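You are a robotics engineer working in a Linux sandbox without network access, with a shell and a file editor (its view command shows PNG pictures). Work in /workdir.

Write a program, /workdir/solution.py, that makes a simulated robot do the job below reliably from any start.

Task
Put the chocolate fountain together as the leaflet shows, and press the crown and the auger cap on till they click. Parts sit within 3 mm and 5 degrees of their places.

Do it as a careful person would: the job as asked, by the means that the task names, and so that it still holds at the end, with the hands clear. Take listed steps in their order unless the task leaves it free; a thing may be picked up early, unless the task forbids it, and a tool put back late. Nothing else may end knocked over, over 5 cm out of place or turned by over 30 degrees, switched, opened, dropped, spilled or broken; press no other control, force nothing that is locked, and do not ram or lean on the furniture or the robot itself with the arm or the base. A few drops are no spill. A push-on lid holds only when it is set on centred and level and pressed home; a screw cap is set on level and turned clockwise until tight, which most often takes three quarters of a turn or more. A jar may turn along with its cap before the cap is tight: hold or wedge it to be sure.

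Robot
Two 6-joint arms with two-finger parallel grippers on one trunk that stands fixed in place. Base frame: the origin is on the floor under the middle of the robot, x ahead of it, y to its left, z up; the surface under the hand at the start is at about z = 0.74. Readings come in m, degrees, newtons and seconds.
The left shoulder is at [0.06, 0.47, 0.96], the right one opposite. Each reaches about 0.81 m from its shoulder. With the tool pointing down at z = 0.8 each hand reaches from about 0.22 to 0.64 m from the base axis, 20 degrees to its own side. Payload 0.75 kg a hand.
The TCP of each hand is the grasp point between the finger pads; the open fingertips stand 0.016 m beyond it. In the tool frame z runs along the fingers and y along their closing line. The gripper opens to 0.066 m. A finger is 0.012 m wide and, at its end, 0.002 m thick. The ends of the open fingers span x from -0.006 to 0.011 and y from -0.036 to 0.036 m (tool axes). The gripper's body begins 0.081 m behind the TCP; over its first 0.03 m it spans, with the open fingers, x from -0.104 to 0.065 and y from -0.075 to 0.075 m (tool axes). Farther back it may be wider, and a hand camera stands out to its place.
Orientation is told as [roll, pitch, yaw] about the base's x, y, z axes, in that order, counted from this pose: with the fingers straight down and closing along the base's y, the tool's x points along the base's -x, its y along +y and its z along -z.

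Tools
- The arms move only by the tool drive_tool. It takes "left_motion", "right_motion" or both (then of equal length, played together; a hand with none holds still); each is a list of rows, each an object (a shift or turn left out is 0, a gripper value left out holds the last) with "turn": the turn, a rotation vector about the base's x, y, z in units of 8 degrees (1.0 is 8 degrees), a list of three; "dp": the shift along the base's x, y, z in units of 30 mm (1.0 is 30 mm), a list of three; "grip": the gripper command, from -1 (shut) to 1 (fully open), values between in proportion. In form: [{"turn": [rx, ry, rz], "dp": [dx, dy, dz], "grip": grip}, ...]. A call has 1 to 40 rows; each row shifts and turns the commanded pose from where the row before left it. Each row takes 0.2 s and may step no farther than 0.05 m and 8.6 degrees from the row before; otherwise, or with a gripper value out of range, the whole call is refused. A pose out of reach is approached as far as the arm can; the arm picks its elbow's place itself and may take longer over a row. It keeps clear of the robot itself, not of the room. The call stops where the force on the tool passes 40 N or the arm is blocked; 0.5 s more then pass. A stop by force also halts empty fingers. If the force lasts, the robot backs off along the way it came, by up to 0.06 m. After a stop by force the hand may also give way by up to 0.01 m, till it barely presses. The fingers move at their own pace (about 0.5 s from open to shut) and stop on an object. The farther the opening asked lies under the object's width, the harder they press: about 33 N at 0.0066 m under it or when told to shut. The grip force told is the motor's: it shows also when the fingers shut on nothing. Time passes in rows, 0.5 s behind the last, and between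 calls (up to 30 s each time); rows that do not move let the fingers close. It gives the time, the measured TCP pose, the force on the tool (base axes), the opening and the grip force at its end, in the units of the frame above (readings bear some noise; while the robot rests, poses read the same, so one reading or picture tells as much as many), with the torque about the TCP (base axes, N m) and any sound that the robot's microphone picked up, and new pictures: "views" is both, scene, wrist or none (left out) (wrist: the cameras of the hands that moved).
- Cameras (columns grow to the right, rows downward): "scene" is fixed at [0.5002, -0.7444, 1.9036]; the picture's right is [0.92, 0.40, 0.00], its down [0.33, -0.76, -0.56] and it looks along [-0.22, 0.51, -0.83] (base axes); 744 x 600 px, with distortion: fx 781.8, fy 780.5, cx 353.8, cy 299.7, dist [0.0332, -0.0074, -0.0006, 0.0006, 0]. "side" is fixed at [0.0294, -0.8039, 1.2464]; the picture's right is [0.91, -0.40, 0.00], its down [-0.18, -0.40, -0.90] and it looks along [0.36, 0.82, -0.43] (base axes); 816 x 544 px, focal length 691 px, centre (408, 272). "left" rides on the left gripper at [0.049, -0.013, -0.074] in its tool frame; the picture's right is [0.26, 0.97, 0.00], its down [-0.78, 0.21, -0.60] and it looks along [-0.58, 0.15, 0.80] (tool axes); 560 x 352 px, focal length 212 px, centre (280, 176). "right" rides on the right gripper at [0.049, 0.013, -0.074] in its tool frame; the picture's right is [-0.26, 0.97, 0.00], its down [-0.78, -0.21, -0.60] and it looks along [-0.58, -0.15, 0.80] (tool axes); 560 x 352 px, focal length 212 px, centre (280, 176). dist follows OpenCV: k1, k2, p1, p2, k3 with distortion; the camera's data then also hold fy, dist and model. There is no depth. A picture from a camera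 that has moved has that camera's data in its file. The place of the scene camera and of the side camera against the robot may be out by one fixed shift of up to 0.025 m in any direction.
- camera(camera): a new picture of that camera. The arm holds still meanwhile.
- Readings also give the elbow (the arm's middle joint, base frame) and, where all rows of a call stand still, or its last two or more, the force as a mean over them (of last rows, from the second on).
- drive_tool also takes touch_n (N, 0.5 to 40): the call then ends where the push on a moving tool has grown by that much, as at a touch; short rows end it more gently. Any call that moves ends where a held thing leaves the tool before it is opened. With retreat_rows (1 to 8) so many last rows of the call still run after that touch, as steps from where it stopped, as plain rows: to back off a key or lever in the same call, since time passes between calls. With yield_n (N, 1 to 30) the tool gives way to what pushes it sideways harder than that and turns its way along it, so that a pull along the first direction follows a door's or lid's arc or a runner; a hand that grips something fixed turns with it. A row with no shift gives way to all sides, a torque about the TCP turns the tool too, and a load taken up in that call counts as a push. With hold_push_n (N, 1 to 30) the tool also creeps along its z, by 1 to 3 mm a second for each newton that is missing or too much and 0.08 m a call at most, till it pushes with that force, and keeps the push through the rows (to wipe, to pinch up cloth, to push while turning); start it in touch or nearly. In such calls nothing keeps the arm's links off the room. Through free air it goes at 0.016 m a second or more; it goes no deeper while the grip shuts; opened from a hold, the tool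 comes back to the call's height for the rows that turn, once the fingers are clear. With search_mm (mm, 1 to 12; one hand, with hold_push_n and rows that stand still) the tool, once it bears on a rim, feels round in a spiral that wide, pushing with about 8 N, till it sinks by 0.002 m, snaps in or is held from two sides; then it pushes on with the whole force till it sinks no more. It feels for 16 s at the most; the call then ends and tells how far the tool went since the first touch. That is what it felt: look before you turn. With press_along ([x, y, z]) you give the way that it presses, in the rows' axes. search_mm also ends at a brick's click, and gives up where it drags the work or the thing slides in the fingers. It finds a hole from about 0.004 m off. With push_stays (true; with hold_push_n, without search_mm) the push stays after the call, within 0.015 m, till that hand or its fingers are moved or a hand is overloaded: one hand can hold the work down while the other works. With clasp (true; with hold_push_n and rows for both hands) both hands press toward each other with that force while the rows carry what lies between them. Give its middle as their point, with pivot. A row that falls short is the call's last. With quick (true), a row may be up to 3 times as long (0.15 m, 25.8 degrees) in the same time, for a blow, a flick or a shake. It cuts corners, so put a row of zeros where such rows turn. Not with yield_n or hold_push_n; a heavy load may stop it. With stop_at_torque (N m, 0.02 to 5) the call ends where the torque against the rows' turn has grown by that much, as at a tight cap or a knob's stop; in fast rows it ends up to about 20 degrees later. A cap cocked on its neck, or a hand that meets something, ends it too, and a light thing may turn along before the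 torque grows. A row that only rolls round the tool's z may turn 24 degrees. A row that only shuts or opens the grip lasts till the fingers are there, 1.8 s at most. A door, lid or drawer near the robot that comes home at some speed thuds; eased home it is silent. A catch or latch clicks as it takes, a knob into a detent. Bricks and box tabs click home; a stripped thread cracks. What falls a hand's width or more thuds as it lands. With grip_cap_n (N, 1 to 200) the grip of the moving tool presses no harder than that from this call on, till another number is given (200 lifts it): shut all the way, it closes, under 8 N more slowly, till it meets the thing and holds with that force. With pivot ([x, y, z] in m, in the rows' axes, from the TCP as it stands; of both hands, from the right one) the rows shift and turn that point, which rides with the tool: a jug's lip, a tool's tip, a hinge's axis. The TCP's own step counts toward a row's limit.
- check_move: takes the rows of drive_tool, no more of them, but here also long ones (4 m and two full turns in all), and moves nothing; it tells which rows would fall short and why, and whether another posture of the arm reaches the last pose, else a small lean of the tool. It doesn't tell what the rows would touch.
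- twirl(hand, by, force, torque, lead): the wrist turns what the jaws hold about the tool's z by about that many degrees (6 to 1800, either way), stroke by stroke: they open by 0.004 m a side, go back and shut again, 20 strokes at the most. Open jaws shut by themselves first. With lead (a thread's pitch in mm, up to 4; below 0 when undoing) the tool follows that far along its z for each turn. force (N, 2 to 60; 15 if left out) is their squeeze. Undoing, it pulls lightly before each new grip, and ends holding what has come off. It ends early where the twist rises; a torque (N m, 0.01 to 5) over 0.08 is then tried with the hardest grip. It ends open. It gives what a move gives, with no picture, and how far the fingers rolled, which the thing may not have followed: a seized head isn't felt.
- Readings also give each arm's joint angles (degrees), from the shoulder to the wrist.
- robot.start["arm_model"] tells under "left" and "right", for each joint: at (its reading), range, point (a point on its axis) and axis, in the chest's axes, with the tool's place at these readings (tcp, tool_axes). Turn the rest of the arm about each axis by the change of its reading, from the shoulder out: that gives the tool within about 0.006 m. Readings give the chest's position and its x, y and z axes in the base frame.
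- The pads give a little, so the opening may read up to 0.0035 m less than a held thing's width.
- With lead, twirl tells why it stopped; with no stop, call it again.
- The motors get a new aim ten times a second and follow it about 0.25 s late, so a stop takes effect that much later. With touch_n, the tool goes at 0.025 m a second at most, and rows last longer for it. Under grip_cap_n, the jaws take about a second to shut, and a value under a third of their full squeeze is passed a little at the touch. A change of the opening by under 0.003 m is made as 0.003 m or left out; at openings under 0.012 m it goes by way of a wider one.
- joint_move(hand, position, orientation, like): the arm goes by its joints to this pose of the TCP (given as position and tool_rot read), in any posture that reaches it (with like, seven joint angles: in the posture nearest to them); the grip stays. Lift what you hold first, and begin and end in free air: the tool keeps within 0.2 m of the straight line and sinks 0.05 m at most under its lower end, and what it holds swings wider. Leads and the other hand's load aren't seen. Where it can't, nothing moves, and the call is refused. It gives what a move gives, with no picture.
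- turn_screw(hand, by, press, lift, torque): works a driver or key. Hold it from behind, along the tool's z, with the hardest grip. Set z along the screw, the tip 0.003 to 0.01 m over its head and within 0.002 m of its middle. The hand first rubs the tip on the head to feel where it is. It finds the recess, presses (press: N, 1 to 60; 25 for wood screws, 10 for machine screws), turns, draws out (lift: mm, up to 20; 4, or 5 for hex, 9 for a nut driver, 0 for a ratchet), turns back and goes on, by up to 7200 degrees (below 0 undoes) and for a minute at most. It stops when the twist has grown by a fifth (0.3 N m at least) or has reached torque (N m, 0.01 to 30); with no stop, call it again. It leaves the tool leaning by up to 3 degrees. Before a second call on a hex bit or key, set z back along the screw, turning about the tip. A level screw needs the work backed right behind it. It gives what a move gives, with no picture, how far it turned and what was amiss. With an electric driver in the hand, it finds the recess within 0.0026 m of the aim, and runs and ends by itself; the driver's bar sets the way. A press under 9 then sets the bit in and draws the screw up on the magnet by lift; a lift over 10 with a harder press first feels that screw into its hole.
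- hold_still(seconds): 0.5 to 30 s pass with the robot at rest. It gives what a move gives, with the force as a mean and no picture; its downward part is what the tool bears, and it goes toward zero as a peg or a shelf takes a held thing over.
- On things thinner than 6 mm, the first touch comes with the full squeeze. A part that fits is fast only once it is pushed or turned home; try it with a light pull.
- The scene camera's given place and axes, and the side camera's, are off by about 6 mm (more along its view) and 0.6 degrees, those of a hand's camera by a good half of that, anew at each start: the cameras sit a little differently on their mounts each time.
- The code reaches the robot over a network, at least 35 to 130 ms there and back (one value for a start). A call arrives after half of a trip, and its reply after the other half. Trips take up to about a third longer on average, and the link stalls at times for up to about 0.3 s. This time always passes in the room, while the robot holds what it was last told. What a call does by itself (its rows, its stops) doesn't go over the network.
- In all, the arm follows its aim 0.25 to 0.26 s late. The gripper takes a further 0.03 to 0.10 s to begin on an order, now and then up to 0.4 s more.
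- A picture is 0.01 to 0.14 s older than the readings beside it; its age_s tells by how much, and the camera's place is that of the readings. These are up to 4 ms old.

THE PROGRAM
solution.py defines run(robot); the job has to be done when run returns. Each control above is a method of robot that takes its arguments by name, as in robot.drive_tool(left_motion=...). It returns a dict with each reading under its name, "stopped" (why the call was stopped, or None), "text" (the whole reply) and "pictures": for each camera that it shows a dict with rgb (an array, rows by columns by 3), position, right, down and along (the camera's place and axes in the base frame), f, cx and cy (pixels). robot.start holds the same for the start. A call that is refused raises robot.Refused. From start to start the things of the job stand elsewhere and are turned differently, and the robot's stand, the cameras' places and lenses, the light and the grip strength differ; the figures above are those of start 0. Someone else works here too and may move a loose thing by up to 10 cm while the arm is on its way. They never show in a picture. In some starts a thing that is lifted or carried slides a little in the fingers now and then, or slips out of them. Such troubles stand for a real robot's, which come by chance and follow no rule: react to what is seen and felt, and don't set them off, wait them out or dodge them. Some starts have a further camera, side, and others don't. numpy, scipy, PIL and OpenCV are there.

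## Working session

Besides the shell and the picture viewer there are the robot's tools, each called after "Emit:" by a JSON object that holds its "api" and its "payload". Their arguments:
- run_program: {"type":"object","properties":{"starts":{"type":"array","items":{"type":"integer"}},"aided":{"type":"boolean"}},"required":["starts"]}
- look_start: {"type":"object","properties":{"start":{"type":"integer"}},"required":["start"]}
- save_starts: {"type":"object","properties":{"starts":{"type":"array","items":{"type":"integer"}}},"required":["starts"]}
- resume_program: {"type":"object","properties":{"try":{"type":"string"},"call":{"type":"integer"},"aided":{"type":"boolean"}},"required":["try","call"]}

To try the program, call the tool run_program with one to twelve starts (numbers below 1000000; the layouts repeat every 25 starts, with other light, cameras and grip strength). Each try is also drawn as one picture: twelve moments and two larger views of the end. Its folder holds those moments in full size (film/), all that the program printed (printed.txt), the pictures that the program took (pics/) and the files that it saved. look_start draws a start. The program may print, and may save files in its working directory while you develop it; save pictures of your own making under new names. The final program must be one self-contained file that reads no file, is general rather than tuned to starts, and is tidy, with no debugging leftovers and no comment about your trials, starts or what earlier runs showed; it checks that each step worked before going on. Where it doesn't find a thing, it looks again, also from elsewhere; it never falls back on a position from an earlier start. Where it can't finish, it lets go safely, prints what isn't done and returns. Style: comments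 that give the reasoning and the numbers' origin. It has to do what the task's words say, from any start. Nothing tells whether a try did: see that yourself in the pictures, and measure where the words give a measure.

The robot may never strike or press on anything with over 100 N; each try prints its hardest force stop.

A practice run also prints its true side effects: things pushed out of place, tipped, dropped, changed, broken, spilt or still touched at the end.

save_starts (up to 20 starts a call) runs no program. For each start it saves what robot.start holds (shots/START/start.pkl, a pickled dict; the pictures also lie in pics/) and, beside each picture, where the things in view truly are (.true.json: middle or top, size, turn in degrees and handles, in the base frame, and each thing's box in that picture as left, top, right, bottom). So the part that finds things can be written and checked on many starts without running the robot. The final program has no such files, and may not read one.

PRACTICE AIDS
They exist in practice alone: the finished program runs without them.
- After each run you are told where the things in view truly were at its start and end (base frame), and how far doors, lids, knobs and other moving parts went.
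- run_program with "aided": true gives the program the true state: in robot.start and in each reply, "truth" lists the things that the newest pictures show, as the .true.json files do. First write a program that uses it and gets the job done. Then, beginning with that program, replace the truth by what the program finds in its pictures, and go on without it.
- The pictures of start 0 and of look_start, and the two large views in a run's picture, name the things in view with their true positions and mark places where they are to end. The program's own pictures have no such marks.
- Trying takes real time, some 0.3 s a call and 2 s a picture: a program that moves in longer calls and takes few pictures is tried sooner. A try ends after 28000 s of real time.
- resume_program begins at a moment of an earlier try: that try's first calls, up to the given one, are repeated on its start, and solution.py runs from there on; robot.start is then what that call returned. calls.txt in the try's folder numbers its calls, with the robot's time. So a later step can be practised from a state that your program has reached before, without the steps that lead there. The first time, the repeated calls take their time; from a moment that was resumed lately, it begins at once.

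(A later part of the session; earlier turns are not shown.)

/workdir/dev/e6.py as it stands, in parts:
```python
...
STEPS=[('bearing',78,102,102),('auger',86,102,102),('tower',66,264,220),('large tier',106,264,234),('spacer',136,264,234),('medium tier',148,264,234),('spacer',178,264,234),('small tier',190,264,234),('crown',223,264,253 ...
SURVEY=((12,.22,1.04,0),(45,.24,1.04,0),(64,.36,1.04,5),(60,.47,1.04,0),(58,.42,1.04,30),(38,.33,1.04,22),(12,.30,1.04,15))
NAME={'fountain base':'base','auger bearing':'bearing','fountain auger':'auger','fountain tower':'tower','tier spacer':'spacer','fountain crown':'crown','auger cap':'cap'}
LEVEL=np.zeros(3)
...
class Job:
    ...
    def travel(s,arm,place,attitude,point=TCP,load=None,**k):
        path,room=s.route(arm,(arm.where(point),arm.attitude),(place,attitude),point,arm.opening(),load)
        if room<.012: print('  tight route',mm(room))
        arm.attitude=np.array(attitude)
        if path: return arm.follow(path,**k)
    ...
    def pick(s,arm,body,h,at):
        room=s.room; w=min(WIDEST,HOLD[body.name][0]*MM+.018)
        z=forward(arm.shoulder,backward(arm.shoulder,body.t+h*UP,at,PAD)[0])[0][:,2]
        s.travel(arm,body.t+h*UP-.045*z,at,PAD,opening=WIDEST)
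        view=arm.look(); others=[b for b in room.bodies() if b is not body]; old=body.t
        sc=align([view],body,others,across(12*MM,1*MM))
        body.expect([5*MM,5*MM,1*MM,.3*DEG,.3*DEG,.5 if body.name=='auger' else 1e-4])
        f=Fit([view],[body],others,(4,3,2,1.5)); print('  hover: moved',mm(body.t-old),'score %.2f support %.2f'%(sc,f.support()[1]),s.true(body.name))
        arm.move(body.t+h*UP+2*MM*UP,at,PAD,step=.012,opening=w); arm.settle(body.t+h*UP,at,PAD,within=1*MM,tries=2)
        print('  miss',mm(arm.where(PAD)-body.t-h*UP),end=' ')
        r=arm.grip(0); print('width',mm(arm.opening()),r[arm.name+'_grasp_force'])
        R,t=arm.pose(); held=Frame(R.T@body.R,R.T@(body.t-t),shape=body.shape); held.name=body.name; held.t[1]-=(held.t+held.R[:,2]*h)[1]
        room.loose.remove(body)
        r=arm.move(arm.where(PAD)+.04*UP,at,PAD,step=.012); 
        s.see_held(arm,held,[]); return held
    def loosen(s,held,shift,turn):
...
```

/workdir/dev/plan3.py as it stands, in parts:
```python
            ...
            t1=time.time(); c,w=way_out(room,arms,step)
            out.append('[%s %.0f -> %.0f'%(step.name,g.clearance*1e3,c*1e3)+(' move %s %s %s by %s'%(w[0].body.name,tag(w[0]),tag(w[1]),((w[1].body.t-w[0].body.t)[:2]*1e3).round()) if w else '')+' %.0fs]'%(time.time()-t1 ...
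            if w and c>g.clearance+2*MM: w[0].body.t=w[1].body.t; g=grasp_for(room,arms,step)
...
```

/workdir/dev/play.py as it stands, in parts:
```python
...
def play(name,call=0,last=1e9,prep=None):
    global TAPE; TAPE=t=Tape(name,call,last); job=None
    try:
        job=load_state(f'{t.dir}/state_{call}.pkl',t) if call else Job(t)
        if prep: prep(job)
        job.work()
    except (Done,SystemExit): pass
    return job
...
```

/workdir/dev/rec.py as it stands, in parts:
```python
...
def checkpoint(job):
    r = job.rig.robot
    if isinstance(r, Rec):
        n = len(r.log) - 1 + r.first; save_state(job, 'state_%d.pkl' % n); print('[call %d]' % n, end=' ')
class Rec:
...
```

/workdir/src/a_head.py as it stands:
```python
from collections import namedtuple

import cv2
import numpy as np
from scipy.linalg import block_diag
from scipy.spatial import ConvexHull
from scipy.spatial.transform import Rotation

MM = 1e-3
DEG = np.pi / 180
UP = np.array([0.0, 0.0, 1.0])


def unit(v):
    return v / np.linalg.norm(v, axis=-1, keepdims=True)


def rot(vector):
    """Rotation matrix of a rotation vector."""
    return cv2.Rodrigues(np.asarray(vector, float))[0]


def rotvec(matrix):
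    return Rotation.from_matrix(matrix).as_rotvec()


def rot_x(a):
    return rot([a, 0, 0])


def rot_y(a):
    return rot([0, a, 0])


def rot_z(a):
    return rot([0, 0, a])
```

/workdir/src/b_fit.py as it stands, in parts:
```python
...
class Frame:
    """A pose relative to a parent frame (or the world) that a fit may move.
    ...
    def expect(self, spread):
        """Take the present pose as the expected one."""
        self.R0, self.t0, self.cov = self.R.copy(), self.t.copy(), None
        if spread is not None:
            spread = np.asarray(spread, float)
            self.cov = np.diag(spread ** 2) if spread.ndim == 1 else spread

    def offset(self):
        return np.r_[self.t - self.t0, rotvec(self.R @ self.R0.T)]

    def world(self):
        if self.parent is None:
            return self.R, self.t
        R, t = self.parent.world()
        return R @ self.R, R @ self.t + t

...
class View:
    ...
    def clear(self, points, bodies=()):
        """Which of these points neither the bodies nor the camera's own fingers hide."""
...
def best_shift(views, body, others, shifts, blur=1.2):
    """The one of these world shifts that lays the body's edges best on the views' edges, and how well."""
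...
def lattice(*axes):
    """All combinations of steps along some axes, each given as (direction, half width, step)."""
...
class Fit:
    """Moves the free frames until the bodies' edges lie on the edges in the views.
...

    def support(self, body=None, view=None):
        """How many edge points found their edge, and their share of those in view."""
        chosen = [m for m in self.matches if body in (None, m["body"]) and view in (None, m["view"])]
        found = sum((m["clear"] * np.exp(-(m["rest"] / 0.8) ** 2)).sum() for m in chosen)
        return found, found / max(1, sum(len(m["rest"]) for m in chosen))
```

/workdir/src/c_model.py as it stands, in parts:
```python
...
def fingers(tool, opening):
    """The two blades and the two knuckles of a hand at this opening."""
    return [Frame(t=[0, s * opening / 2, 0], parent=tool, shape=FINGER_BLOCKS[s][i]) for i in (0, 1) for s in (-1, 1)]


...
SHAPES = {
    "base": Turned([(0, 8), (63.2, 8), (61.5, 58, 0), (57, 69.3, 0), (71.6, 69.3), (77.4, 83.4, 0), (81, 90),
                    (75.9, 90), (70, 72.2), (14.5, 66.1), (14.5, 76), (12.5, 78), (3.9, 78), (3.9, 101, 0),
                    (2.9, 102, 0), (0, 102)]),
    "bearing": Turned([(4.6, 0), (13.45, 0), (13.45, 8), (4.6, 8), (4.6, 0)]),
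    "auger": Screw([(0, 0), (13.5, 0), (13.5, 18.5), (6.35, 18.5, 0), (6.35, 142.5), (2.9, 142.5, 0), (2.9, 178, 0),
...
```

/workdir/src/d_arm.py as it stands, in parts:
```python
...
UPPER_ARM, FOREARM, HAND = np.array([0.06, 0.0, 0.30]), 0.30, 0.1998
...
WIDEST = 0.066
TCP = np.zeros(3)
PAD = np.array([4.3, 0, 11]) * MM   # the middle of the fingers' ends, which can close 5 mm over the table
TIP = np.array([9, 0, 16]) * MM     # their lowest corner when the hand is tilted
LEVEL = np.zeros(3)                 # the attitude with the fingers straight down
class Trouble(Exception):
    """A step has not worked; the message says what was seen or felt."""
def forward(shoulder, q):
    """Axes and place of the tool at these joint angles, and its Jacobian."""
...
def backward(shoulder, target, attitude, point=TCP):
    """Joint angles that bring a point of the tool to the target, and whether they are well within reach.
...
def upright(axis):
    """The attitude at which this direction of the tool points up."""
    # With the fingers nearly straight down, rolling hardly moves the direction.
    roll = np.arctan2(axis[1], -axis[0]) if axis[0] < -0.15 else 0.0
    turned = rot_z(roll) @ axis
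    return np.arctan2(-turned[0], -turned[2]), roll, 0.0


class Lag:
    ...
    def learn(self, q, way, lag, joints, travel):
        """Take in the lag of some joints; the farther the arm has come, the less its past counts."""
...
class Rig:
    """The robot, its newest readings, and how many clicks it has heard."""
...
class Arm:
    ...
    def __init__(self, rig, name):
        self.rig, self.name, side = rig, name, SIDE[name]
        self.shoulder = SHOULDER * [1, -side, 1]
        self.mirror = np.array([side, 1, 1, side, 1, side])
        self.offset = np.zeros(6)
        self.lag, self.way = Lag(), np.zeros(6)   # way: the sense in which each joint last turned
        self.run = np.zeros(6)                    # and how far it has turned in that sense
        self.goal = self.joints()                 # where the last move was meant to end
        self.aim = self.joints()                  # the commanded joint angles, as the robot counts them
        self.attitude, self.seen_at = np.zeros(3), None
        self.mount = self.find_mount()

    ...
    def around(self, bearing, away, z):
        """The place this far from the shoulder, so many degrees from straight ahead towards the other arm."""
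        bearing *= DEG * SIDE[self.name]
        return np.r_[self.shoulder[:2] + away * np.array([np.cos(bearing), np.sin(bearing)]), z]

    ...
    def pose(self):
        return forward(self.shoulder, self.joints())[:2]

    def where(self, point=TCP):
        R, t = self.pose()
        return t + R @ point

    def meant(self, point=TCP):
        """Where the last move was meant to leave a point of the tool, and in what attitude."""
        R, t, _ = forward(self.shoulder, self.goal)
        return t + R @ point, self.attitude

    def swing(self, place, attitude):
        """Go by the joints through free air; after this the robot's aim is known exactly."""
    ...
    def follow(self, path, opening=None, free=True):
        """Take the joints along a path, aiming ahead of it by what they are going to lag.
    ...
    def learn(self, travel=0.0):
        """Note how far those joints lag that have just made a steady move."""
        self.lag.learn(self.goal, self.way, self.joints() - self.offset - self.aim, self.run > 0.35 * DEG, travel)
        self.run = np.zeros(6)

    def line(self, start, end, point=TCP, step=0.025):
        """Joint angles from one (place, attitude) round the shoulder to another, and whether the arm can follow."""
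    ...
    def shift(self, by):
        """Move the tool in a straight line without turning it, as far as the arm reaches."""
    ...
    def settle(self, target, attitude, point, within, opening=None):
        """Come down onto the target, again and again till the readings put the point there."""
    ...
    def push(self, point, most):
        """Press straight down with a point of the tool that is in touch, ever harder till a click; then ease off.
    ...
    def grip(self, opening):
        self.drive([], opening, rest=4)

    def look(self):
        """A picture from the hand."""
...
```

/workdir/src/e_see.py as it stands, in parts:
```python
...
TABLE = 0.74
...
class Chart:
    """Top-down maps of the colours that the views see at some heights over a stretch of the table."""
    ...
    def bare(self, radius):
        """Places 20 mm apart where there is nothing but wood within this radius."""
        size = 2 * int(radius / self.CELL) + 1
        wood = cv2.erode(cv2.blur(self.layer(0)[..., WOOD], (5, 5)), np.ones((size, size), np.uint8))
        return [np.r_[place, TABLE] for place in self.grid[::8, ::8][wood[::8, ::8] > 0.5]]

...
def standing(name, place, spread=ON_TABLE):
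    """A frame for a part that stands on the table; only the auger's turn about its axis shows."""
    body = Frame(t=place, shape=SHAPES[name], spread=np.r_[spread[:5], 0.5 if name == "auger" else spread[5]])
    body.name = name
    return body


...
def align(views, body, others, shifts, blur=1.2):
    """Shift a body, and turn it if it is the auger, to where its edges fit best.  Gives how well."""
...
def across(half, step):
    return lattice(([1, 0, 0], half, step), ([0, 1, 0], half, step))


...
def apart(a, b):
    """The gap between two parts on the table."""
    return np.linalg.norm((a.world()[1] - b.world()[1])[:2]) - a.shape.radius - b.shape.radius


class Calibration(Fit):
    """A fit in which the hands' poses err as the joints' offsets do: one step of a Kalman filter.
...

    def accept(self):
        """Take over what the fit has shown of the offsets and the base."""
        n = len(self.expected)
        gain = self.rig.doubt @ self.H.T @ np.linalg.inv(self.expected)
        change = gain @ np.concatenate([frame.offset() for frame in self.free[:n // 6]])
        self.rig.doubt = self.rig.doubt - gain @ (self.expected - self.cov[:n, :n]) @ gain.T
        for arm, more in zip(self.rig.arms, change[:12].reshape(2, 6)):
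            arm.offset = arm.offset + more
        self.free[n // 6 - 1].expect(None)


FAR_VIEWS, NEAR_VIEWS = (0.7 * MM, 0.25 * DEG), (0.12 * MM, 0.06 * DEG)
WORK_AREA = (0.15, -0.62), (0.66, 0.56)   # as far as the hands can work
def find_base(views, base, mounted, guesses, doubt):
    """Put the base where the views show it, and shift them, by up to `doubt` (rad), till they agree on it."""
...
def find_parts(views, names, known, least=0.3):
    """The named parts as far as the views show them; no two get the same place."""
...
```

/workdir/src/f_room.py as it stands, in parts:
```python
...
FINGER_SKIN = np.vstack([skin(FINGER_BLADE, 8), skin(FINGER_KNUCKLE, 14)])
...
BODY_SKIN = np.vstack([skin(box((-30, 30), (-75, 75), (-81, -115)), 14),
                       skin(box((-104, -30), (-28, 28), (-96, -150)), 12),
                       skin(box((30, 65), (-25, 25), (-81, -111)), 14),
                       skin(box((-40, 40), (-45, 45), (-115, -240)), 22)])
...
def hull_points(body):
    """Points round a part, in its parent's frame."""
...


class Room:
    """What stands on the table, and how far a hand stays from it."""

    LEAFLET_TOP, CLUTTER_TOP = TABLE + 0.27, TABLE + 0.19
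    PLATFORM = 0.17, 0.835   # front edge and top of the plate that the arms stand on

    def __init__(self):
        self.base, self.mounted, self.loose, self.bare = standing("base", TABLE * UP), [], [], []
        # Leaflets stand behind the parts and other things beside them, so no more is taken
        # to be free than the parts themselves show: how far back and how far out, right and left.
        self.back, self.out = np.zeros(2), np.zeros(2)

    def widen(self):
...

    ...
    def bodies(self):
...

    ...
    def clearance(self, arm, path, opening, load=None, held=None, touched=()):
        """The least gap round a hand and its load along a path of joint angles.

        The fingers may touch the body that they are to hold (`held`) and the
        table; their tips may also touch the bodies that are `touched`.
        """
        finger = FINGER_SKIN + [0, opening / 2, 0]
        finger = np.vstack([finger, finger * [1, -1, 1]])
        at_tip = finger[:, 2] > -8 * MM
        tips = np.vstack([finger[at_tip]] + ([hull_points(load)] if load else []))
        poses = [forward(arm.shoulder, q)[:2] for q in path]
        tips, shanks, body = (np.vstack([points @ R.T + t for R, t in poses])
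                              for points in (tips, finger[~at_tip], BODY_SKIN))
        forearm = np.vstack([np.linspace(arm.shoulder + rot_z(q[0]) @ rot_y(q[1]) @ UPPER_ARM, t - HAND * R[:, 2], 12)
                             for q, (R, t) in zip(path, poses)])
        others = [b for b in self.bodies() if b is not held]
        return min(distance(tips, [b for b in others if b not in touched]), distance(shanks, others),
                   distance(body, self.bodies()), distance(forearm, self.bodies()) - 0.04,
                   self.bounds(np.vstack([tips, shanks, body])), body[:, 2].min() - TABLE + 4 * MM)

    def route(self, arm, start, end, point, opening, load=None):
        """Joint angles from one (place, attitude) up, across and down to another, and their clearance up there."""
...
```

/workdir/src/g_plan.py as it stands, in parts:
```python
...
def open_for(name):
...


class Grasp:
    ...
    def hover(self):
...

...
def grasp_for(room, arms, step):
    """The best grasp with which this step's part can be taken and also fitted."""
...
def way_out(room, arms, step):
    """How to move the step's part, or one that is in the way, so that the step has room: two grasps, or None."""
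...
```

```bash
cd /workdir && python - <<'E'
def sub(path, old, new):
    s=open(path).read(); assert s.count(old)==1,(path,old,s.count(old)); open(path,'w').write(s.replace(old,new))
s=open('src/f_room.py').read()
a=s.index('        finger = FINGER_SKIN + [0, opening'); b=s.index('        forearm = np.vstack')
s=s[:a]+'''        tips, shanks, body, forearm = sweep(arm, path, opening, load)
'''+s[s.index('        others = [b for b in self.bodies() if b is not held]'):]
s=s.replace('''class Room:''','''def sweep(arm, path, opening, load=None):
    """Points along a path of joint angles: on the fingertips and the load, the shanks, the body, in the forearm."""
    finger = FINGER_SKIN + [0, opening / 2, 0]
    finger = np.vstack([finger, finger * [1, -1, 1]])
    at_tip = finger[:, 2] > -8 * MM
    tips = np.vstack([finger[at_tip]] + ([hull_points(load)] if load else []))
    poses = [forward(arm.shoulder, q)[:2] for q in path]
    forearm = [np.linspace(arm.shoulder + rot_z(q[0]) @ rot_y(q[1]) @ UPPER_ARM, t - HAND * R[:, 2], 12)
               for q, (R, t) in zip(path, poses)]
    return [np.vstack([points @ R.T + t for R, t in poses])
            for points in (tips, finger[~at_tip], BODY_SKIN)] + [np.vstack(forearm)]


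class Room:''')
open('src/f_room.py','w').write(s)
sub('src/a_head.py','import ConvexHull','import ConvexHull, cKDTree')
sub('src/d_arm.py','''        self.attitude, self.seen_at = np.zeros(3), None''','''        self.attitude, self.seen_at = LEVEL, self.joints()''')
sub('src/e_see.py','''    def accept(self):''','''    def accept(self):''')
E
cat > src/h_job.py <<'E'
# ---------------------------------------------------------------------------
# The job
# ---------------------------------------------------------------------------

# Stops from which a hand looks over its half of the table: bearing, distance from the shoulder, tilt.
FIRST_LOOK = [(12, 0.22, 0), (45, 0.24, 0), (64, 0.36, 5), (60, 0.47, 0), (58, 0.42, 30), (38, 0.33, 22), (12, 0.3, 15)]
SECOND_LOOK = [(-12, 0.25, 10), (18, 0.37, 0), (40, 0.43, 0), (50, 0.5, 15), (78, 0.45, 5), (70, 0.31, 15)]
PARKED = 15, 0.22, 1.07
# Where the idle hand may watch from: its tilt, and its distance from the fountain's axis along the fingers.
WATCH_POINTS = [(50, 0.135), (42, 0.15), (50, 0.165), (35, 0.17), (42, 0.19), (28, 0.19), (28, 0.23), (18, 0.25)]


def loosen(held, shift, turn):
    """Allow a held part to have slid and pivoted between the pads by about this much."""
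    lever = np.eye(6)
    lever[:3, 3:] = np.cross(np.eye(3), held.t - PAD).T
    cov = lever @ np.diag(np.r_[shift, shift / 2, shift, [turn] * 3] ** 2) @ lever.T
    if isinstance(held.shape, Screw):
        cov[3:, 3:] += 0.2 ** 2 * np.outer(held.R[:, 2], held.R[:, 2])
    held.expect(cov)


class Job:
    """One hand fetches and fits a part while the other one watches from the side."""

    def __init__(self, robot):
        self.rig, self.room = Rig(robot), Room()
        self.arms = self.rig.arms
        self.arm, self.grasp, self.held = self.arms[0], None, None   # the working arm, and the part in its hand
        self.base_seen, self.needs_survey, self.done = False, True, 0

    def idle(self):
        return self.arms[self.arms.index(self.arm) - 1]

    # --- getting about

    def travel(self, arm, place, attitude, point=TCP, opening=None):
        load = self.held if arm is self.arm else None
        path, clearance = self.room.route(arm, arm.meant(point), (place, attitude), point, opening or arm.opening(), load)
        if clearance < LEAST:
            raise Trouble(f"the {arm.name} hand has no free way")
        arm.attitude = attitude
        arm.follow(path, opening)

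    def park(self, arm):
        if np.linalg.norm(arm.meant()[0] - arm.around(*PARKED)) > 0.02:
            self.travel(arm, arm.around(*PARKED), LEVEL, opening=WIDEST)

    def withdraw(self, arm):
        """From wherever a hand has ended, take it up into free air and begin anew there."""
        loaded = self.held is not None and arm is self.arm
        if not loaded and arm.where()[2] < 1.05 and self.base_seen:
            arm.grip(min(WIDEST, arm.opening() + 18 * MM))
            arm.shift(-0.03 * arm.pose()[0][:, 2])
        point = self.held.t if loaded else TCP
        arm.shift(max(0, 1.025 + 0.035 * (not loaded) - arm.where(point)[2]) * UP)
        R, t = arm.pose()
        attitude = np.array(upright(self.held.R[:, 2])) if loaded else np.r_[min(np.arccos(-R[2, 2]), 0.7), 0, 0]
        away = (t - arm.shoulder)[:2]
        reach = np.clip(np.linalg.norm(away), *(np.array([0.22, 0.4]) + HAND * np.sin(attitude[0])))
        arm.swing(np.r_[arm.shoulder[:2] + reach * unit(away), max(t[2], 1.06) + 0.02], attitude)

    # --- looking

    def survey(self):
        """Look over the table with the empty hands for the base and the loose parts; if need be, twice."""
        names = [step.name for step in STEPS[len(self.room.mounted):]]
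        if self.held:
            names.remove(self.held.name)
        z = 1.04 + 0.03 * (len(self.room.mounted) > 1)   # over the leaflets, and over the auger once that stands
        views = []
        for stops in (FIRST_LOOK, SECOND_LOOK):
            for arm in [self.idle()] if self.held else self.arms:
                arm.move(arm.around(*PARKED), LEVEL, opening=WIDEST)
                for bearing, away, tilt in stops:
                    arm.move(arm.around(bearing, away, z), np.array([tilt * DEG, 0, 0]))
                    views.append(arm.look())
                arm.move(arm.around(*PARKED), LEVEL)
            found = self.locate(views, names)
            if found and len(self.room.loose) == len(names):
                break
        if not found:
            raise Trouble("the base is not to be seen")
        self.needs_survey = False

    def locate(self, views, names):
        """Find the base and the named parts in the views, and with them the arms' offsets."""
        room, before = self.room, self.room.base.t
        self.rig.doubt = Rig.FIRST_DOUBT / (9 if self.base_seen else 1)
        if not find_base(views, room.base, room.mounted, *(([before], 0.02) if self.base_seen else ([], 0.12))):
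            room.base.t = before
            return False
        # The parts that are found at first bring the views into line, so that all can be found.
        for least, reaches in ((0.25, (6, 5, 4, 3, 2)), (0.3, (3, 2, 1.5))):
            parts = find_parts(views, names, room.fountain(), least)
            for body in parts:
                body.expect(body.cov)
            fit = Calibration(views, room.base, room.fountain() + parts, [], reaches, FAR_VIEWS)
        fit.accept()
        for body in room.loose:   # what is out of sight now stays where it was last seen
            if sum(b.name == body.name for b in parts) < names.count(body.name) and all(apart(body, b) > 0 for b in parts):
                parts.append(body)
        room.loose, self.base_seen = parts, True
        room.bare = Chart(views, *WORK_AREA).bare(0.025)
        room.widen()
        return True

    def watch(self, step):
        """Bring the idle hand to where it sees the part go on, clear of everything and of the working hand."""
        arm, room, attitude = self.idle(), self.room, self.arm.attitude
        point = self.held.t if self.held else TIP
        path = self.arm.line(*((self.on_axis(step, z), attitude) for z in (step.over + 40, step.seat)), point)[0]
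        working = cKDTree(np.vstack(sweep(self.arm, path, WIDEST, self.held)))
        best = ENOUGH, None, None
        for tilt, away in WATCH_POINTS:
            attitude = np.array([tilt * DEG, 0, 0])
            q, within = backward(arm.shoulder, self.on_axis(step, max(step.seat, step.mouth - 50)), attitude, away * UP)
            if within and best[0] < 20 * MM:
                gap = min(room.clearance(arm, [q], WIDEST),
                          working.query(np.vstack(sweep(arm, [q], WIDEST)))[0].min() - 10 * MM)
                best = max(best, (gap, q, attitude), key=lambda option: option[0])
        if best[1] is not None:
            place = forward(arm.shoulder, best[1])[1]
            if np.linalg.norm(arm.meant()[0] - place) > 0.015:
                self.travel(arm, place, best[2], opening=WIDEST)

    def look_both(self):
        """A picture from each hand, the working one first."""
        views = [self.arm.look(), self.idle().look()]
        views[0].fingers = views[1].fingers = views[0].fingers + views[1].fingers
        return views

    def observe(self, views, more=()):
        """Fit the fountain, these further bodies and the arms' offsets to close pictures."""
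        for view in views:
            # The offsets change with the posture and the load, those of the wrist most.
            moved = min(1, np.linalg.norm(view.read - view.arm.seen_at) / 0.5) + 0.05
            joints = 6 * self.arms.index(view.arm) + np.arange(6)
            self.rig.doubt[joints, joints] += moved * np.radians([0.06, 0.1, 0.1, 0.25, 0.25, 0.25]) ** 2
            view.arm.seen_at = view.read
        self.rig.doubt[[12, 13], [12, 13]] += (0.2 * MM) ** 2
        fountain = self.room.fountain()
        fit = Calibration(views, self.room.base, fountain + list(more), self.room.loose, (8, 6, 4, 3, 2, 1.5), NEAR_VIEWS)
        if fit.support(fountain)[1] < 0.25:
            self.needs_survey = True
            raise Trouble("the fountain is not where it was")
        fit.accept()
        return fit

    def see_held(self, view, shift, turn):
        """Find the part in its hand's picture; if it isn't as it was, it has slid or pivoted between the pads."""
        held, others = self.held, self.room.fountain()
        if self.arm.opening() < (HOLDS[held.name].width - 8) * MM:
            raise Trouble(f"the {held.name} is gone from the hand")
        held.parent = view.tool
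        loosen(held, shift, turn)
        share = Fit([view], [held], others, (8, 6, 4, 3, 2, 1.5)).support()[1]
        if share < 0.45:
            tried, (R, t), axes = [(share, held.R, held.t)], (held.R0, held.t0), view.tool.R
            for angle in np.arange(-32, 33, 8) * DEG:
                held.R, held.t = rot_y(angle) @ R, PAD + rot_y(angle) @ (t - PAD)
                shifts = lattice((axes[:, 0], 15 * MM, MM), (axes[:, 2], 15 * MM, MM))
                held.t = held.t + best_shift([view], held, others, shifts, blur=2.0)[0] @ axes
                loosen(held, 2 * MM, 4 * DEG)
                tried.append((Fit([view], [held], others).support()[1], held.R, held.t))
            _, held.R, held.t = max(tried, key=lambda t: t[0])
            loosen(held, 2 * MM, 2 * DEG)

    def measure(self, shift=0.7 * MM, turn=0.7 * DEG):
        """Find out how the held part stands to the fountain."""
        views = self.look_both()
        self.see_held(views[0], shift, turn)
        self.observe(views, [self.held])

    # --- taking a part and letting go of it

    def fetch(self, step):
        """Take the step's part; first make room if the hand can't get at it."""
        if not any(body.name == step.name for body in self.room.loose):
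            self.needs_survey = True
            raise Trouble(f"the {step.name} is not to be seen")
        grasp = grasp_for(self.room, self.arms, step)
        if grasp.clearance < ENOUGH:
            clearance, move = way_out(self.room, self.arms, step)
            if move and clearance > grasp.clearance + 2 * MM:
                self.pick(move[0])
                self.set_down(move[1])
                grasp = grasp_for(self.room, self.arms, step)
        if grasp.clearance < LEAST:
            self.needs_survey = True
            raise Trouble(f"no hand can get at the {step.name}")
        self.pick(grasp)

    def pick(self, grasp):
        arm, body, room = grasp.arm, grasp.body, self.room
        self.arm, opening = arm, open_for(body.name)
        self.park(self.idle())
        self.travel(arm, grasp.hover(), grasp.attitude, PAD, opening)
        # From close by the part is found again, as this hand sees it and in case it has been moved.
        view, others = arm.look(), [other for other in room.bodies() if other is not body]
        align([view], body, others, across(12 * MM, MM))
        body.expect([5 * MM, 5 * MM, MM, 0.3 * DEG, 0.3 * DEG, 0.5 if isinstance(body.shape, Screw) else 1e-4])
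        if Fit([view], [body], others, (4, 3, 2, 1.5)).support()[1] < 0.3:
            room.loose.remove(body)
            self.needs_survey = True
            raise Trouble(f"the {body.name} is not where it was")
        arm.settle(grasp.place(), grasp.attitude, PAD, 1.5 * MM)
        arm.grip(0)
        room.loose.remove(body)
        # The pads give by up to 3.5 mm.
        if not -6 < arm.opening() / MM - HOLDS[body.name].width < 3:
            self.needs_survey = True
            raise Trouble(f"the fingers didn't close well on the {body.name}")
        R, t = arm.pose()
        self.grasp, self.held = grasp, Frame(R.T @ body.R, R.T @ (body.t - t), shape=body.shape)
        self.held.name = body.name
        self.held.t[1] -= (self.held.t + grasp.height * self.held.R[:, 2])[1]   # the fingers centre it
        arm.move(arm.meant(PAD)[0] + 0.04 * UP, point=PAD, step=0.012)
        self.see_held(arm.look(), 2 * MM, 3 * DEG)

    def release(self):
        """Let go and back off along the fingers.  Gives the part's frame as it was left."""
        R, t = self.arm.pose()
        body = Frame(R @ self.held.R, t + R @ self.held.t, shape=self.held.shape)
        body.name, self.held = self.held.name, None
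        self.arm.grip(open_for(body.name))
        self.arm.shift(-HOVER * R[:, 2])
        return body

    def set_down(self, grasp):
        """Stand the held part on the table."""
        arm, held, spot = self.arm, self.held, grasp.body.t
        attitude = np.r_[upright(held.R[:, 2])[:2], grasp.attitude[2]]
        self.travel(arm, spot + 0.03 * UP, attitude, held.t)
        arm.settle(spot + 5 * MM * UP, attitude, held.t, 1.5 * MM)
        # The arm is so soft that aiming 4 mm too low presses with under 2 N.
        arm.move(spot - 4 * MM * UP, point=held.t, step=0.004, free=False)
        body = self.release()
        self.room.loose.append(standing(body.name, np.r_[body.t[:2], self.room.base.t[2]]))

    # --- fitting a part

    def on_axis(self, step, z):
        """The place on the axis of the step's guide at this height (mm)."""
        guide = self.room.base if step.guide is None else self.room.mounted[step.guide]
        R, t = guide.world()
        return t + R[:, 2] * (self.room.base.t[2] + z * MM - t[2])

    def foot(self):
        """The height of the held part's foot over the table, in mm."""
        return (self.arm.where(self.held.t)[2] - self.room.base.t[2]) / MM

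    def centre(self, step, z, within=0.7 * MM):
        """Bring the held part upright and onto the axis at this height."""
        self.arm.settle(self.on_axis(step, z), np.array(upright(self.held.R[:, 2])), self.held.t, within)

    def thread(self, step):
        """Carry the part over its guide and get it on."""
        self.travel(self.arm, self.on_axis(step, step.over + 12), np.array(upright(self.held.R[:, 2])), self.held.t)
        self.watch(step)
        self.measure(1.5 * MM, 2 * DEG)
        if step.over > step.mouth:
            self.centre(step, step.over + 5, 1.5 * MM)
        self.centre(step, step.mouth + 4, 1.5 * MM)
        # Each move ends about a millimetre off, and the bores have no more play than that.
        # So the part is dipped lightly, with some 2 N, until it happens to slip on.
        for _ in range(10):
            self.measure()
            self.centre(step, step.mouth + 4)
            self.arm.move(self.on_axis(step, step.mouth - 7), point=self.held.t, step=0.005, free=False)
            if self.foot() < step.mouth - 2.5:
                return
        raise Trouble(f"the {step.name} doesn't go on")

    def lower(self, step):
        """Let the part down to its seat in short stages; where it sticks, centre it anew."""
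        stalls = 0
        while self.foot() > step.seat + 1.5 and stalls < 4:
            before = self.foot()
            goal = max(before - 14, step.seat - 5)
            self.arm.move(self.on_axis(step, goal), point=self.held.t, step=0.007, free=False)
            if self.foot() < step.seat + 1.5:
                break
            if before - self.foot() > 0.4 * (before - goal):
                self.arm.learn()
                continue
            stalls += 1
            self.measure()
            if self.foot() < step.seat + 2.5:
                break
            if stalls < 4:
                self.centre(step, self.foot() + 3)
        if self.foot() > max(step.mouth - 8, step.seat + 2.5):
            raise Trouble(f"the {step.name} sticks at the top")

    def inspect(self, step, body):
        """See whether a part that has been let go sits on its seat; if it doesn't, it counts as loose again."""
        room, views, tried = self.room, self.look_both(), []
        left_at = (body.t[2] - room.base.t[2]) / MM
        body.R = rot_z(np.arctan2(body.R[1, 0] - body.R[0, 1], body.R[0, 0] + body.R[1, 1]))
        spread, level = [MM, MM, 3 * MM, 2 * DEG, 2 * DEG, 0.5 if isinstance(body.shape, Screw) else 1e-4], body.R
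        for z in np.arange(step.seat, max(left_at, step.seat) + 8, 10):
            body.R, body.t = level, self.on_axis(step, z)
            body.expect(spread)
            align(views, body, room.fountain(), lattice((UP, 5 * MM, MM), ([1, 0, 0], 2 * MM, MM), ([0, 1, 0], 2 * MM, MM)))
            tried.append((Fit(views, [body], room.fountain(), (3, 2, 1.5)).support()[1], body.R, body.t))
        share, body.R, body.t = max(tried, key=lambda t: t[0])
        if share < 0.25:
            self.needs_survey = True
            raise Trouble(f"the {step.name} is not to be seen on the fountain")
        body.parent, body.t = room.base, body.t - room.base.t
        body.expect(spread)
        self.observe(views, [body])
        if body.t[2] > (step.seat + 3) * MM:
            body.parent, body.R, body.t = None, *body.world()
            room.loose.append(body)
            raise Trouble(f"the {step.name} hasn't gone down to its seat")
        # On its seat it is upright and centred but for its play.
        body.R = rot_z(np.arctan2(body.R[1, 0], body.R[0, 0]))
        body.t = np.r_[0, 0, step.seat * MM]
        body.expect([0.3 * MM] * 3 + [0.15 * DEG] * 2 + [0.2 if isinstance(body.shape, Screw) else 1e-4])
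        room.mounted.append(body)

    def press(self, step):
        """Press the topmost part home with the fingertips; in a grip it would slide before it clicked."""
        arm, clicks = self.arm, self.rig.clicks
        height, opening = PRESSES[step.name]
        top = step.seat + height
        # The more upright the fingers, the less the wrist gives.
        attitude = next(attitude for attitude in np.radians([[tilt, 0, 0] for tilt in range(25, 71, 5)])
                        if backward(arm.shoulder, self.on_axis(step, step.over + 35), attitude, TIP)[1])
        for _ in range(3):
            self.travel(arm, self.on_axis(step, step.over + 25), attitude, TIP, 20 * MM)
            self.watch(step)
            self.observe(self.look_both())
            arm.settle(self.on_axis(step, top + 4), attitude, TIP, MM, opening * MM)
            arm.move(self.on_axis(step, top - 4), point=TIP, step=0.004, free=False)
            arm.push(TIP, 42)
            arm.move(self.on_axis(step, step.over + 25), point=TIP, step=0.012)
            if self.rig.clicks > clicks:
                return
        raise Trouble(f"the {step.name} doesn't click")

    # --- the whole job

    def advance(self):
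        """Do what is left of the next step."""
        step = STEPS[self.done]
        if self.needs_survey:
            self.survey()
        if len(self.room.mounted) == self.done:
            if self.held is None:
                self.fetch(step)
            self.thread(step)
            self.lower(step)
            self.inspect(step, self.release())
        if step.name in PRESSES:
            self.press(step)
        self.done += 1

    def recover(self):
        """After a trouble: note whether the part is still held, and get the hands clear."""
        if self.held and self.arm.opening() < (HOLDS[self.held.name].width - 8) * MM:
            self.held, self.needs_survey = None, True
        for arm in (self.idle(), self.arm):
            self.withdraw(arm)

    def work(self):
        troubles = 0
        while self.done < len(STEPS) and troubles < 5:
            try:
                if troubles or not self.base_seen:
                    self.recover()
                self.advance()
                troubles = 0
            except Trouble as trouble:
                print(f"Step {self.done + 1}: {trouble}.")
                troubles += 1
        for arm in self.arms:
            self.park(arm)


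def run(robot):
    Job(robot).work()
E
python - <<'E'
def sub(path, old, new):
    s=open(path).read(); assert s.count(old)==1,(path,old,s.count(old)); open(path,'w').write(s.replace(old,new))
sub('/workdir/src/b_fit.py','''    def support(self, body=None, view=None):
        """How many edge points found their edge, and their share of those in view."""
        chosen = [m for m in self.matches if body in (None, m["body"]) and view in (None, m["view"])]''','''    def support(self, bodies=None):
        """How many edge points found their edge, and their share of those in view."""
        chosen = [m for m in self.matches if m["body"] in (bodies or self.bodies)]''')
E
cat >> dev/rec.py <<'E'

# ---- notes ----
_NAME={'fountain base':'base','auger bearing':'bearing','fountain auger':'auger','fountain tower':'tower','tier spacer':'spacer','fountain crown':'crown','auger cap':'cap'}
_notes=[None]; _last={}
def note(*a,end='\n'):
    if _notes[0] is None: _notes[0]=open(_os.environ.get('NOTES','notes.txt'),'w')
    print(*a,file=_notes[0],flush=True,end=end)
def mm(v): return np.round(np.asarray(v)*1e3,1).tolist()
def lean(R): return np.round(R[:2,2]/DEG,1).tolist()
def sup(f,bodies=None,view=None):
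    M=[m for m in f.matches if m['body'] in (bodies or f.bodies) and view in (None,m['view'])]
    n=sum(len(m['rest']) for m in M); return '%.2f/%d'%(sum((m['clear']*np.exp(-(m['rest']/.8)**2)).sum() for m in M)/max(n,1),n)
def _true(job,name): return [t for t in job.rig.reading.get('truth',[]) if _NAME.get(t['name'],t['name'])==name]
def _rel(job,name,near):
    T=_true(job,name); B=_true(job,'base')
    if B: _last['base']=B[0]['centre']
    if not T or 'base' not in _last: return ''
    t=min(T,key=lambda t:np.linalg.norm(np.subtract(t['centre'],near)))
    return 'true %s tilt %s'%(mm(np.subtract(t['centre'],_last['base'])+[0,0,.051-SHAPES[name].height/2]),t.get('tilt'))
def _wrap(cls,name,before=None,after=None):
    f=getattr(cls,name)
    def g(s,*a,**k):
        c=before(s,*a,**k) if before else None
        r=f(s,*a,**k)
        if after: after(s,c,r,*a,**k)
        return r
    setattr(cls,name,g)
def _calls(job): r=job.rig.robot; return len(r.log)-1+r.first if isinstance(r,Rec) else r.i+r.first
_wrap(Fit,'__init__',None,lambda s,c,r,*a,**k:_last.__setitem__('fit',s))
_wrap(Job,'advance',lambda s:(checkpoint(s),note('== [call %d] t=%.0f'%(_calls(s),s.rig.reading['time_s']),STEPS[s.done].name)))
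_wrap(Job,'press',lambda s,step:(checkpoint(s),note('-- press [call %d]'%_calls(s))))
_wrap(Job,'recover',lambda s:(note('-- recover [call %d]'%_calls(s))))
_wrap(Job,'locate',None,lambda s,c,r,views,names:note('  locate',r,len(views),'views',sup(_last['fit']),'base',mm(s.room.base.t),[(b.name[:3],round(getattr(b,'merit',0),2)) for b in s.room.loose],'offsets',np.round([a.offset/DEG for a in s.arms],1).tolist()))
_wrap(Job,'pick',lambda s,g:(note('  pick',g.body.name,g.arm.name,mm(g.height),np.degrees(g.attitude).round().tolist(),'room',mm(g.clearance),'at',mm(g.body.t)),_last.__setitem__('pick',(g.body,g.body.t))))
_wrap(Job,'set_down',lambda s,g:note('  set down at',mm(g.body.t)))
def _settle_before(s,target,att,point,within,*a,**k):
    p=_last.pop('pick',None)
    if p: note('  hover moved',mm(p[0].t-p[1]),sup(_last['fit']))
    return len(s.rig.robot.log) if isinstance(s.rig.robot,Rec) else 0
_wrap(Arm,'settle',_settle_before,lambda s,c,r,target,att,point,*a,**k:note('    settle z %.0f x%d'%((target[2]-TABLE)*1e3,len(s.rig.robot.log)-c if c else 0),mm(s.where(point)-target)))
def _move_after(s,c,r,target,attitude=None,point=TCP,step=0,**k):
    if k.get('free') is False: note('    down z %.0f'%((target[2]-TABLE)*1e3),mm(s.where(point)-target),'F',s.rig.reading[s.name+'_force'])
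_wrap(Arm,'move',None,_move_after)
_wrap(Job,'see_held',lambda s,*a:(s.held.R,s.held.t),lambda s,c,r,view,*a:note('  in hand',mm(s.held.t-c[1]),'turn',np.round(rotvec(s.held.R@c[0].T)/DEG,1).tolist(),sup(_last['fit']),'w',mm(s.arm.opening())))
def _obs_after(s,c,f,views,more=()):
    txt=''
    for b in more:
        R,t=b.world(); txt+=' %s %s %s '%(mm(t-s.room.base.t),lean(R),_rel(s,b.name,t+b.shape.middle))+' '.join(sup(f,[b],v) for v in views)
    note('  see',txt,'| fountain',*[sup(f,s.room.fountain(),v) for v in views],'inn',*[mm(v.tool.offset()[:3]) for v in views])
_wrap(Job,'observe',None,_obs_after)
_wrap(Job,'inspect',lambda s,*a:note('  released'))
def _push_before(s,point,most): _last['push']=(s.where(point),s.joints(),point,np.array(s.rig.reading[s.name+'_force']))
_wrap(Arm,'push',_push_before,lambda s,*a:_last.pop('push'))
def _drive_after(s,c,r,*a,**k):
    if 'push' in _last:
        p,q,point,F=_last['push']; o=unit((p-s.shoulder)*[1,1,0]); B=np.c_[o,np.cross(UP,o),UP]
        note('    push',mm((s.where(point)-p)@B),'dq',np.round((s.joints()-q)/DEG,1).tolist(),'F',np.round(np.array(s.rig.reading[s.name+'_force'])@B).tolist(),s.rig.clicks)
_wrap(Arm,'drive',None,_drive_after)
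def _call_after(s,c,r,tool,**k):
    if r.get('stopped') or r.get('heard'): note('  !!',tool,r.get('stopped'),r.get('heard'))
_wrap(Rig,'call',None,_call_after)
_ti=Trouble.__init__
def _trouble(s,m): _ti(s,m); _last.pop('push',None); _last.pop('pick',None); note('  TROUBLE',m,sup(_last['fit']) if 'fit' in _last else '')
Trouble.__init__=_trouble
_route=Room.route
def _r(s,*a,**k):
    r=_route(s,*a,**k)
    if r[1]<.015: note('    tight route',mm(r[1]))
    return r
Room.route=_r
E
sed -i "s/; print('\[call %d\]' % n, end=' ')//" dev/rec.py
sh dev/build.sh && grep -n "call %d" dev/rec.py | head -3
```

```text
81:_wrap(Job,'advance',lambda s:(checkpoint(s),note('== [call %d] t=%.0f'%(_calls(s),s.rig.reading['time_s']),STEPS[s.done].name)))
82:_wrap(Job,'press',lambda s,step:(checkpoint(s),note('-- press [call %d]'%_calls(s))))
83:_wrap(Job,'recover',lambda s:(note('-- recover [call %d]'%_calls(s))))
```

Emit:
{"api": "run_program", "payload": {"starts": [1], "aided": true}}

```text
start 1: the program ran to its end; ended at 871 s after 590 calls; force stops 1, the hardest at 51 N; side effects: none; picture: runs/018_start1/film.png
truly, at the start (base frame, m): fountain base middle [0.459, -0.06, 0.791], turned -92.0 degrees; auger bearing middle [0.338, -0.167, 0.744], turned 102.0 degrees; fountain auger middle [0.5, 0.133, 0.829], turned -60.0 degrees; fountain tower middle [0.38, 0.084, 0.824], turned 166.0 degrees; large tier middle [0.495, -0.235, 0.755], turned -90.0 degrees; tier spacer middle [0.426, 0.183, 0.746], turned 27.0 degrees; medium tier middle [0.367, -0.309, 0.755], turned 68.0 degrees; tier spacer middle [0.338, -0.433, 0.746], turned -22.0 degrees; small tier middle [0.346, 0.279, 0.755], turned -115.0 degrees; fountain crown middle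 [0.506, -0.394, 0.751], turned -172.0 degrees; auger cap middle [0.329, 0.118, 0.75], turned -90.0 degrees; leaflet middle [0.669, -0.285, 0.873], turned -90.0 degrees
truly, at the end (base frame, m): fountain base middle [0.459, -0.06, 0.791], turned -92.0 degrees; auger bearing middle [0.459, -0.06, 0.822], turned 102.0 degrees; fountain auger middle [0.459, -0.06, 0.915], turned -73.0 degrees; fountain tower middle [0.46, -0.06, 0.89], turned 169.0 degrees; large tier middle [0.459, -0.061, 0.861], turned -68.0 degrees; tier spacer middle [0.459, -0.06, 0.882], turned -18.0 degrees; medium tier middle [0.46, -0.059, 0.903], turned 83.0 degrees; tier spacer middle [0.343, -0.411, 0.746], turned 173.0 degrees; small tier middle [0.346, 0.279, 0.755], turned -115.0 degrees; fountain crown middle [0.506, -0.394, 0.751], turned -172.0 degrees; auger cap middle [0.329, 0.118, 0.75], turned -90.0 degrees; carousel post middle [0.564, -0.551, 0.819], turned -90.0 degrees; carousel spindle middle [0.564, -0.62, 0.832], turned -90.0 degrees
Step 5: the spacer doesn't go on.
Step 6: the medium tier doesn't go on.
Step 6: the medium tier doesn't go on.
Step 7: the right arm was stopped: stopped in row 2 (right hand): the force on the tool passed its limit at 51 N (the readings are from after the stop); the commanded pose is now the measured one.
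Step 7: the robot refused a call: it found no way there; nothing moved.
Step 7: the robot refused a call: it found no way there; nothing moved.
Step 7: the robot refused a call: it found no way there; nothing moved.
Step 7: the robot refused a call: it found no way there; nothing moved.
```

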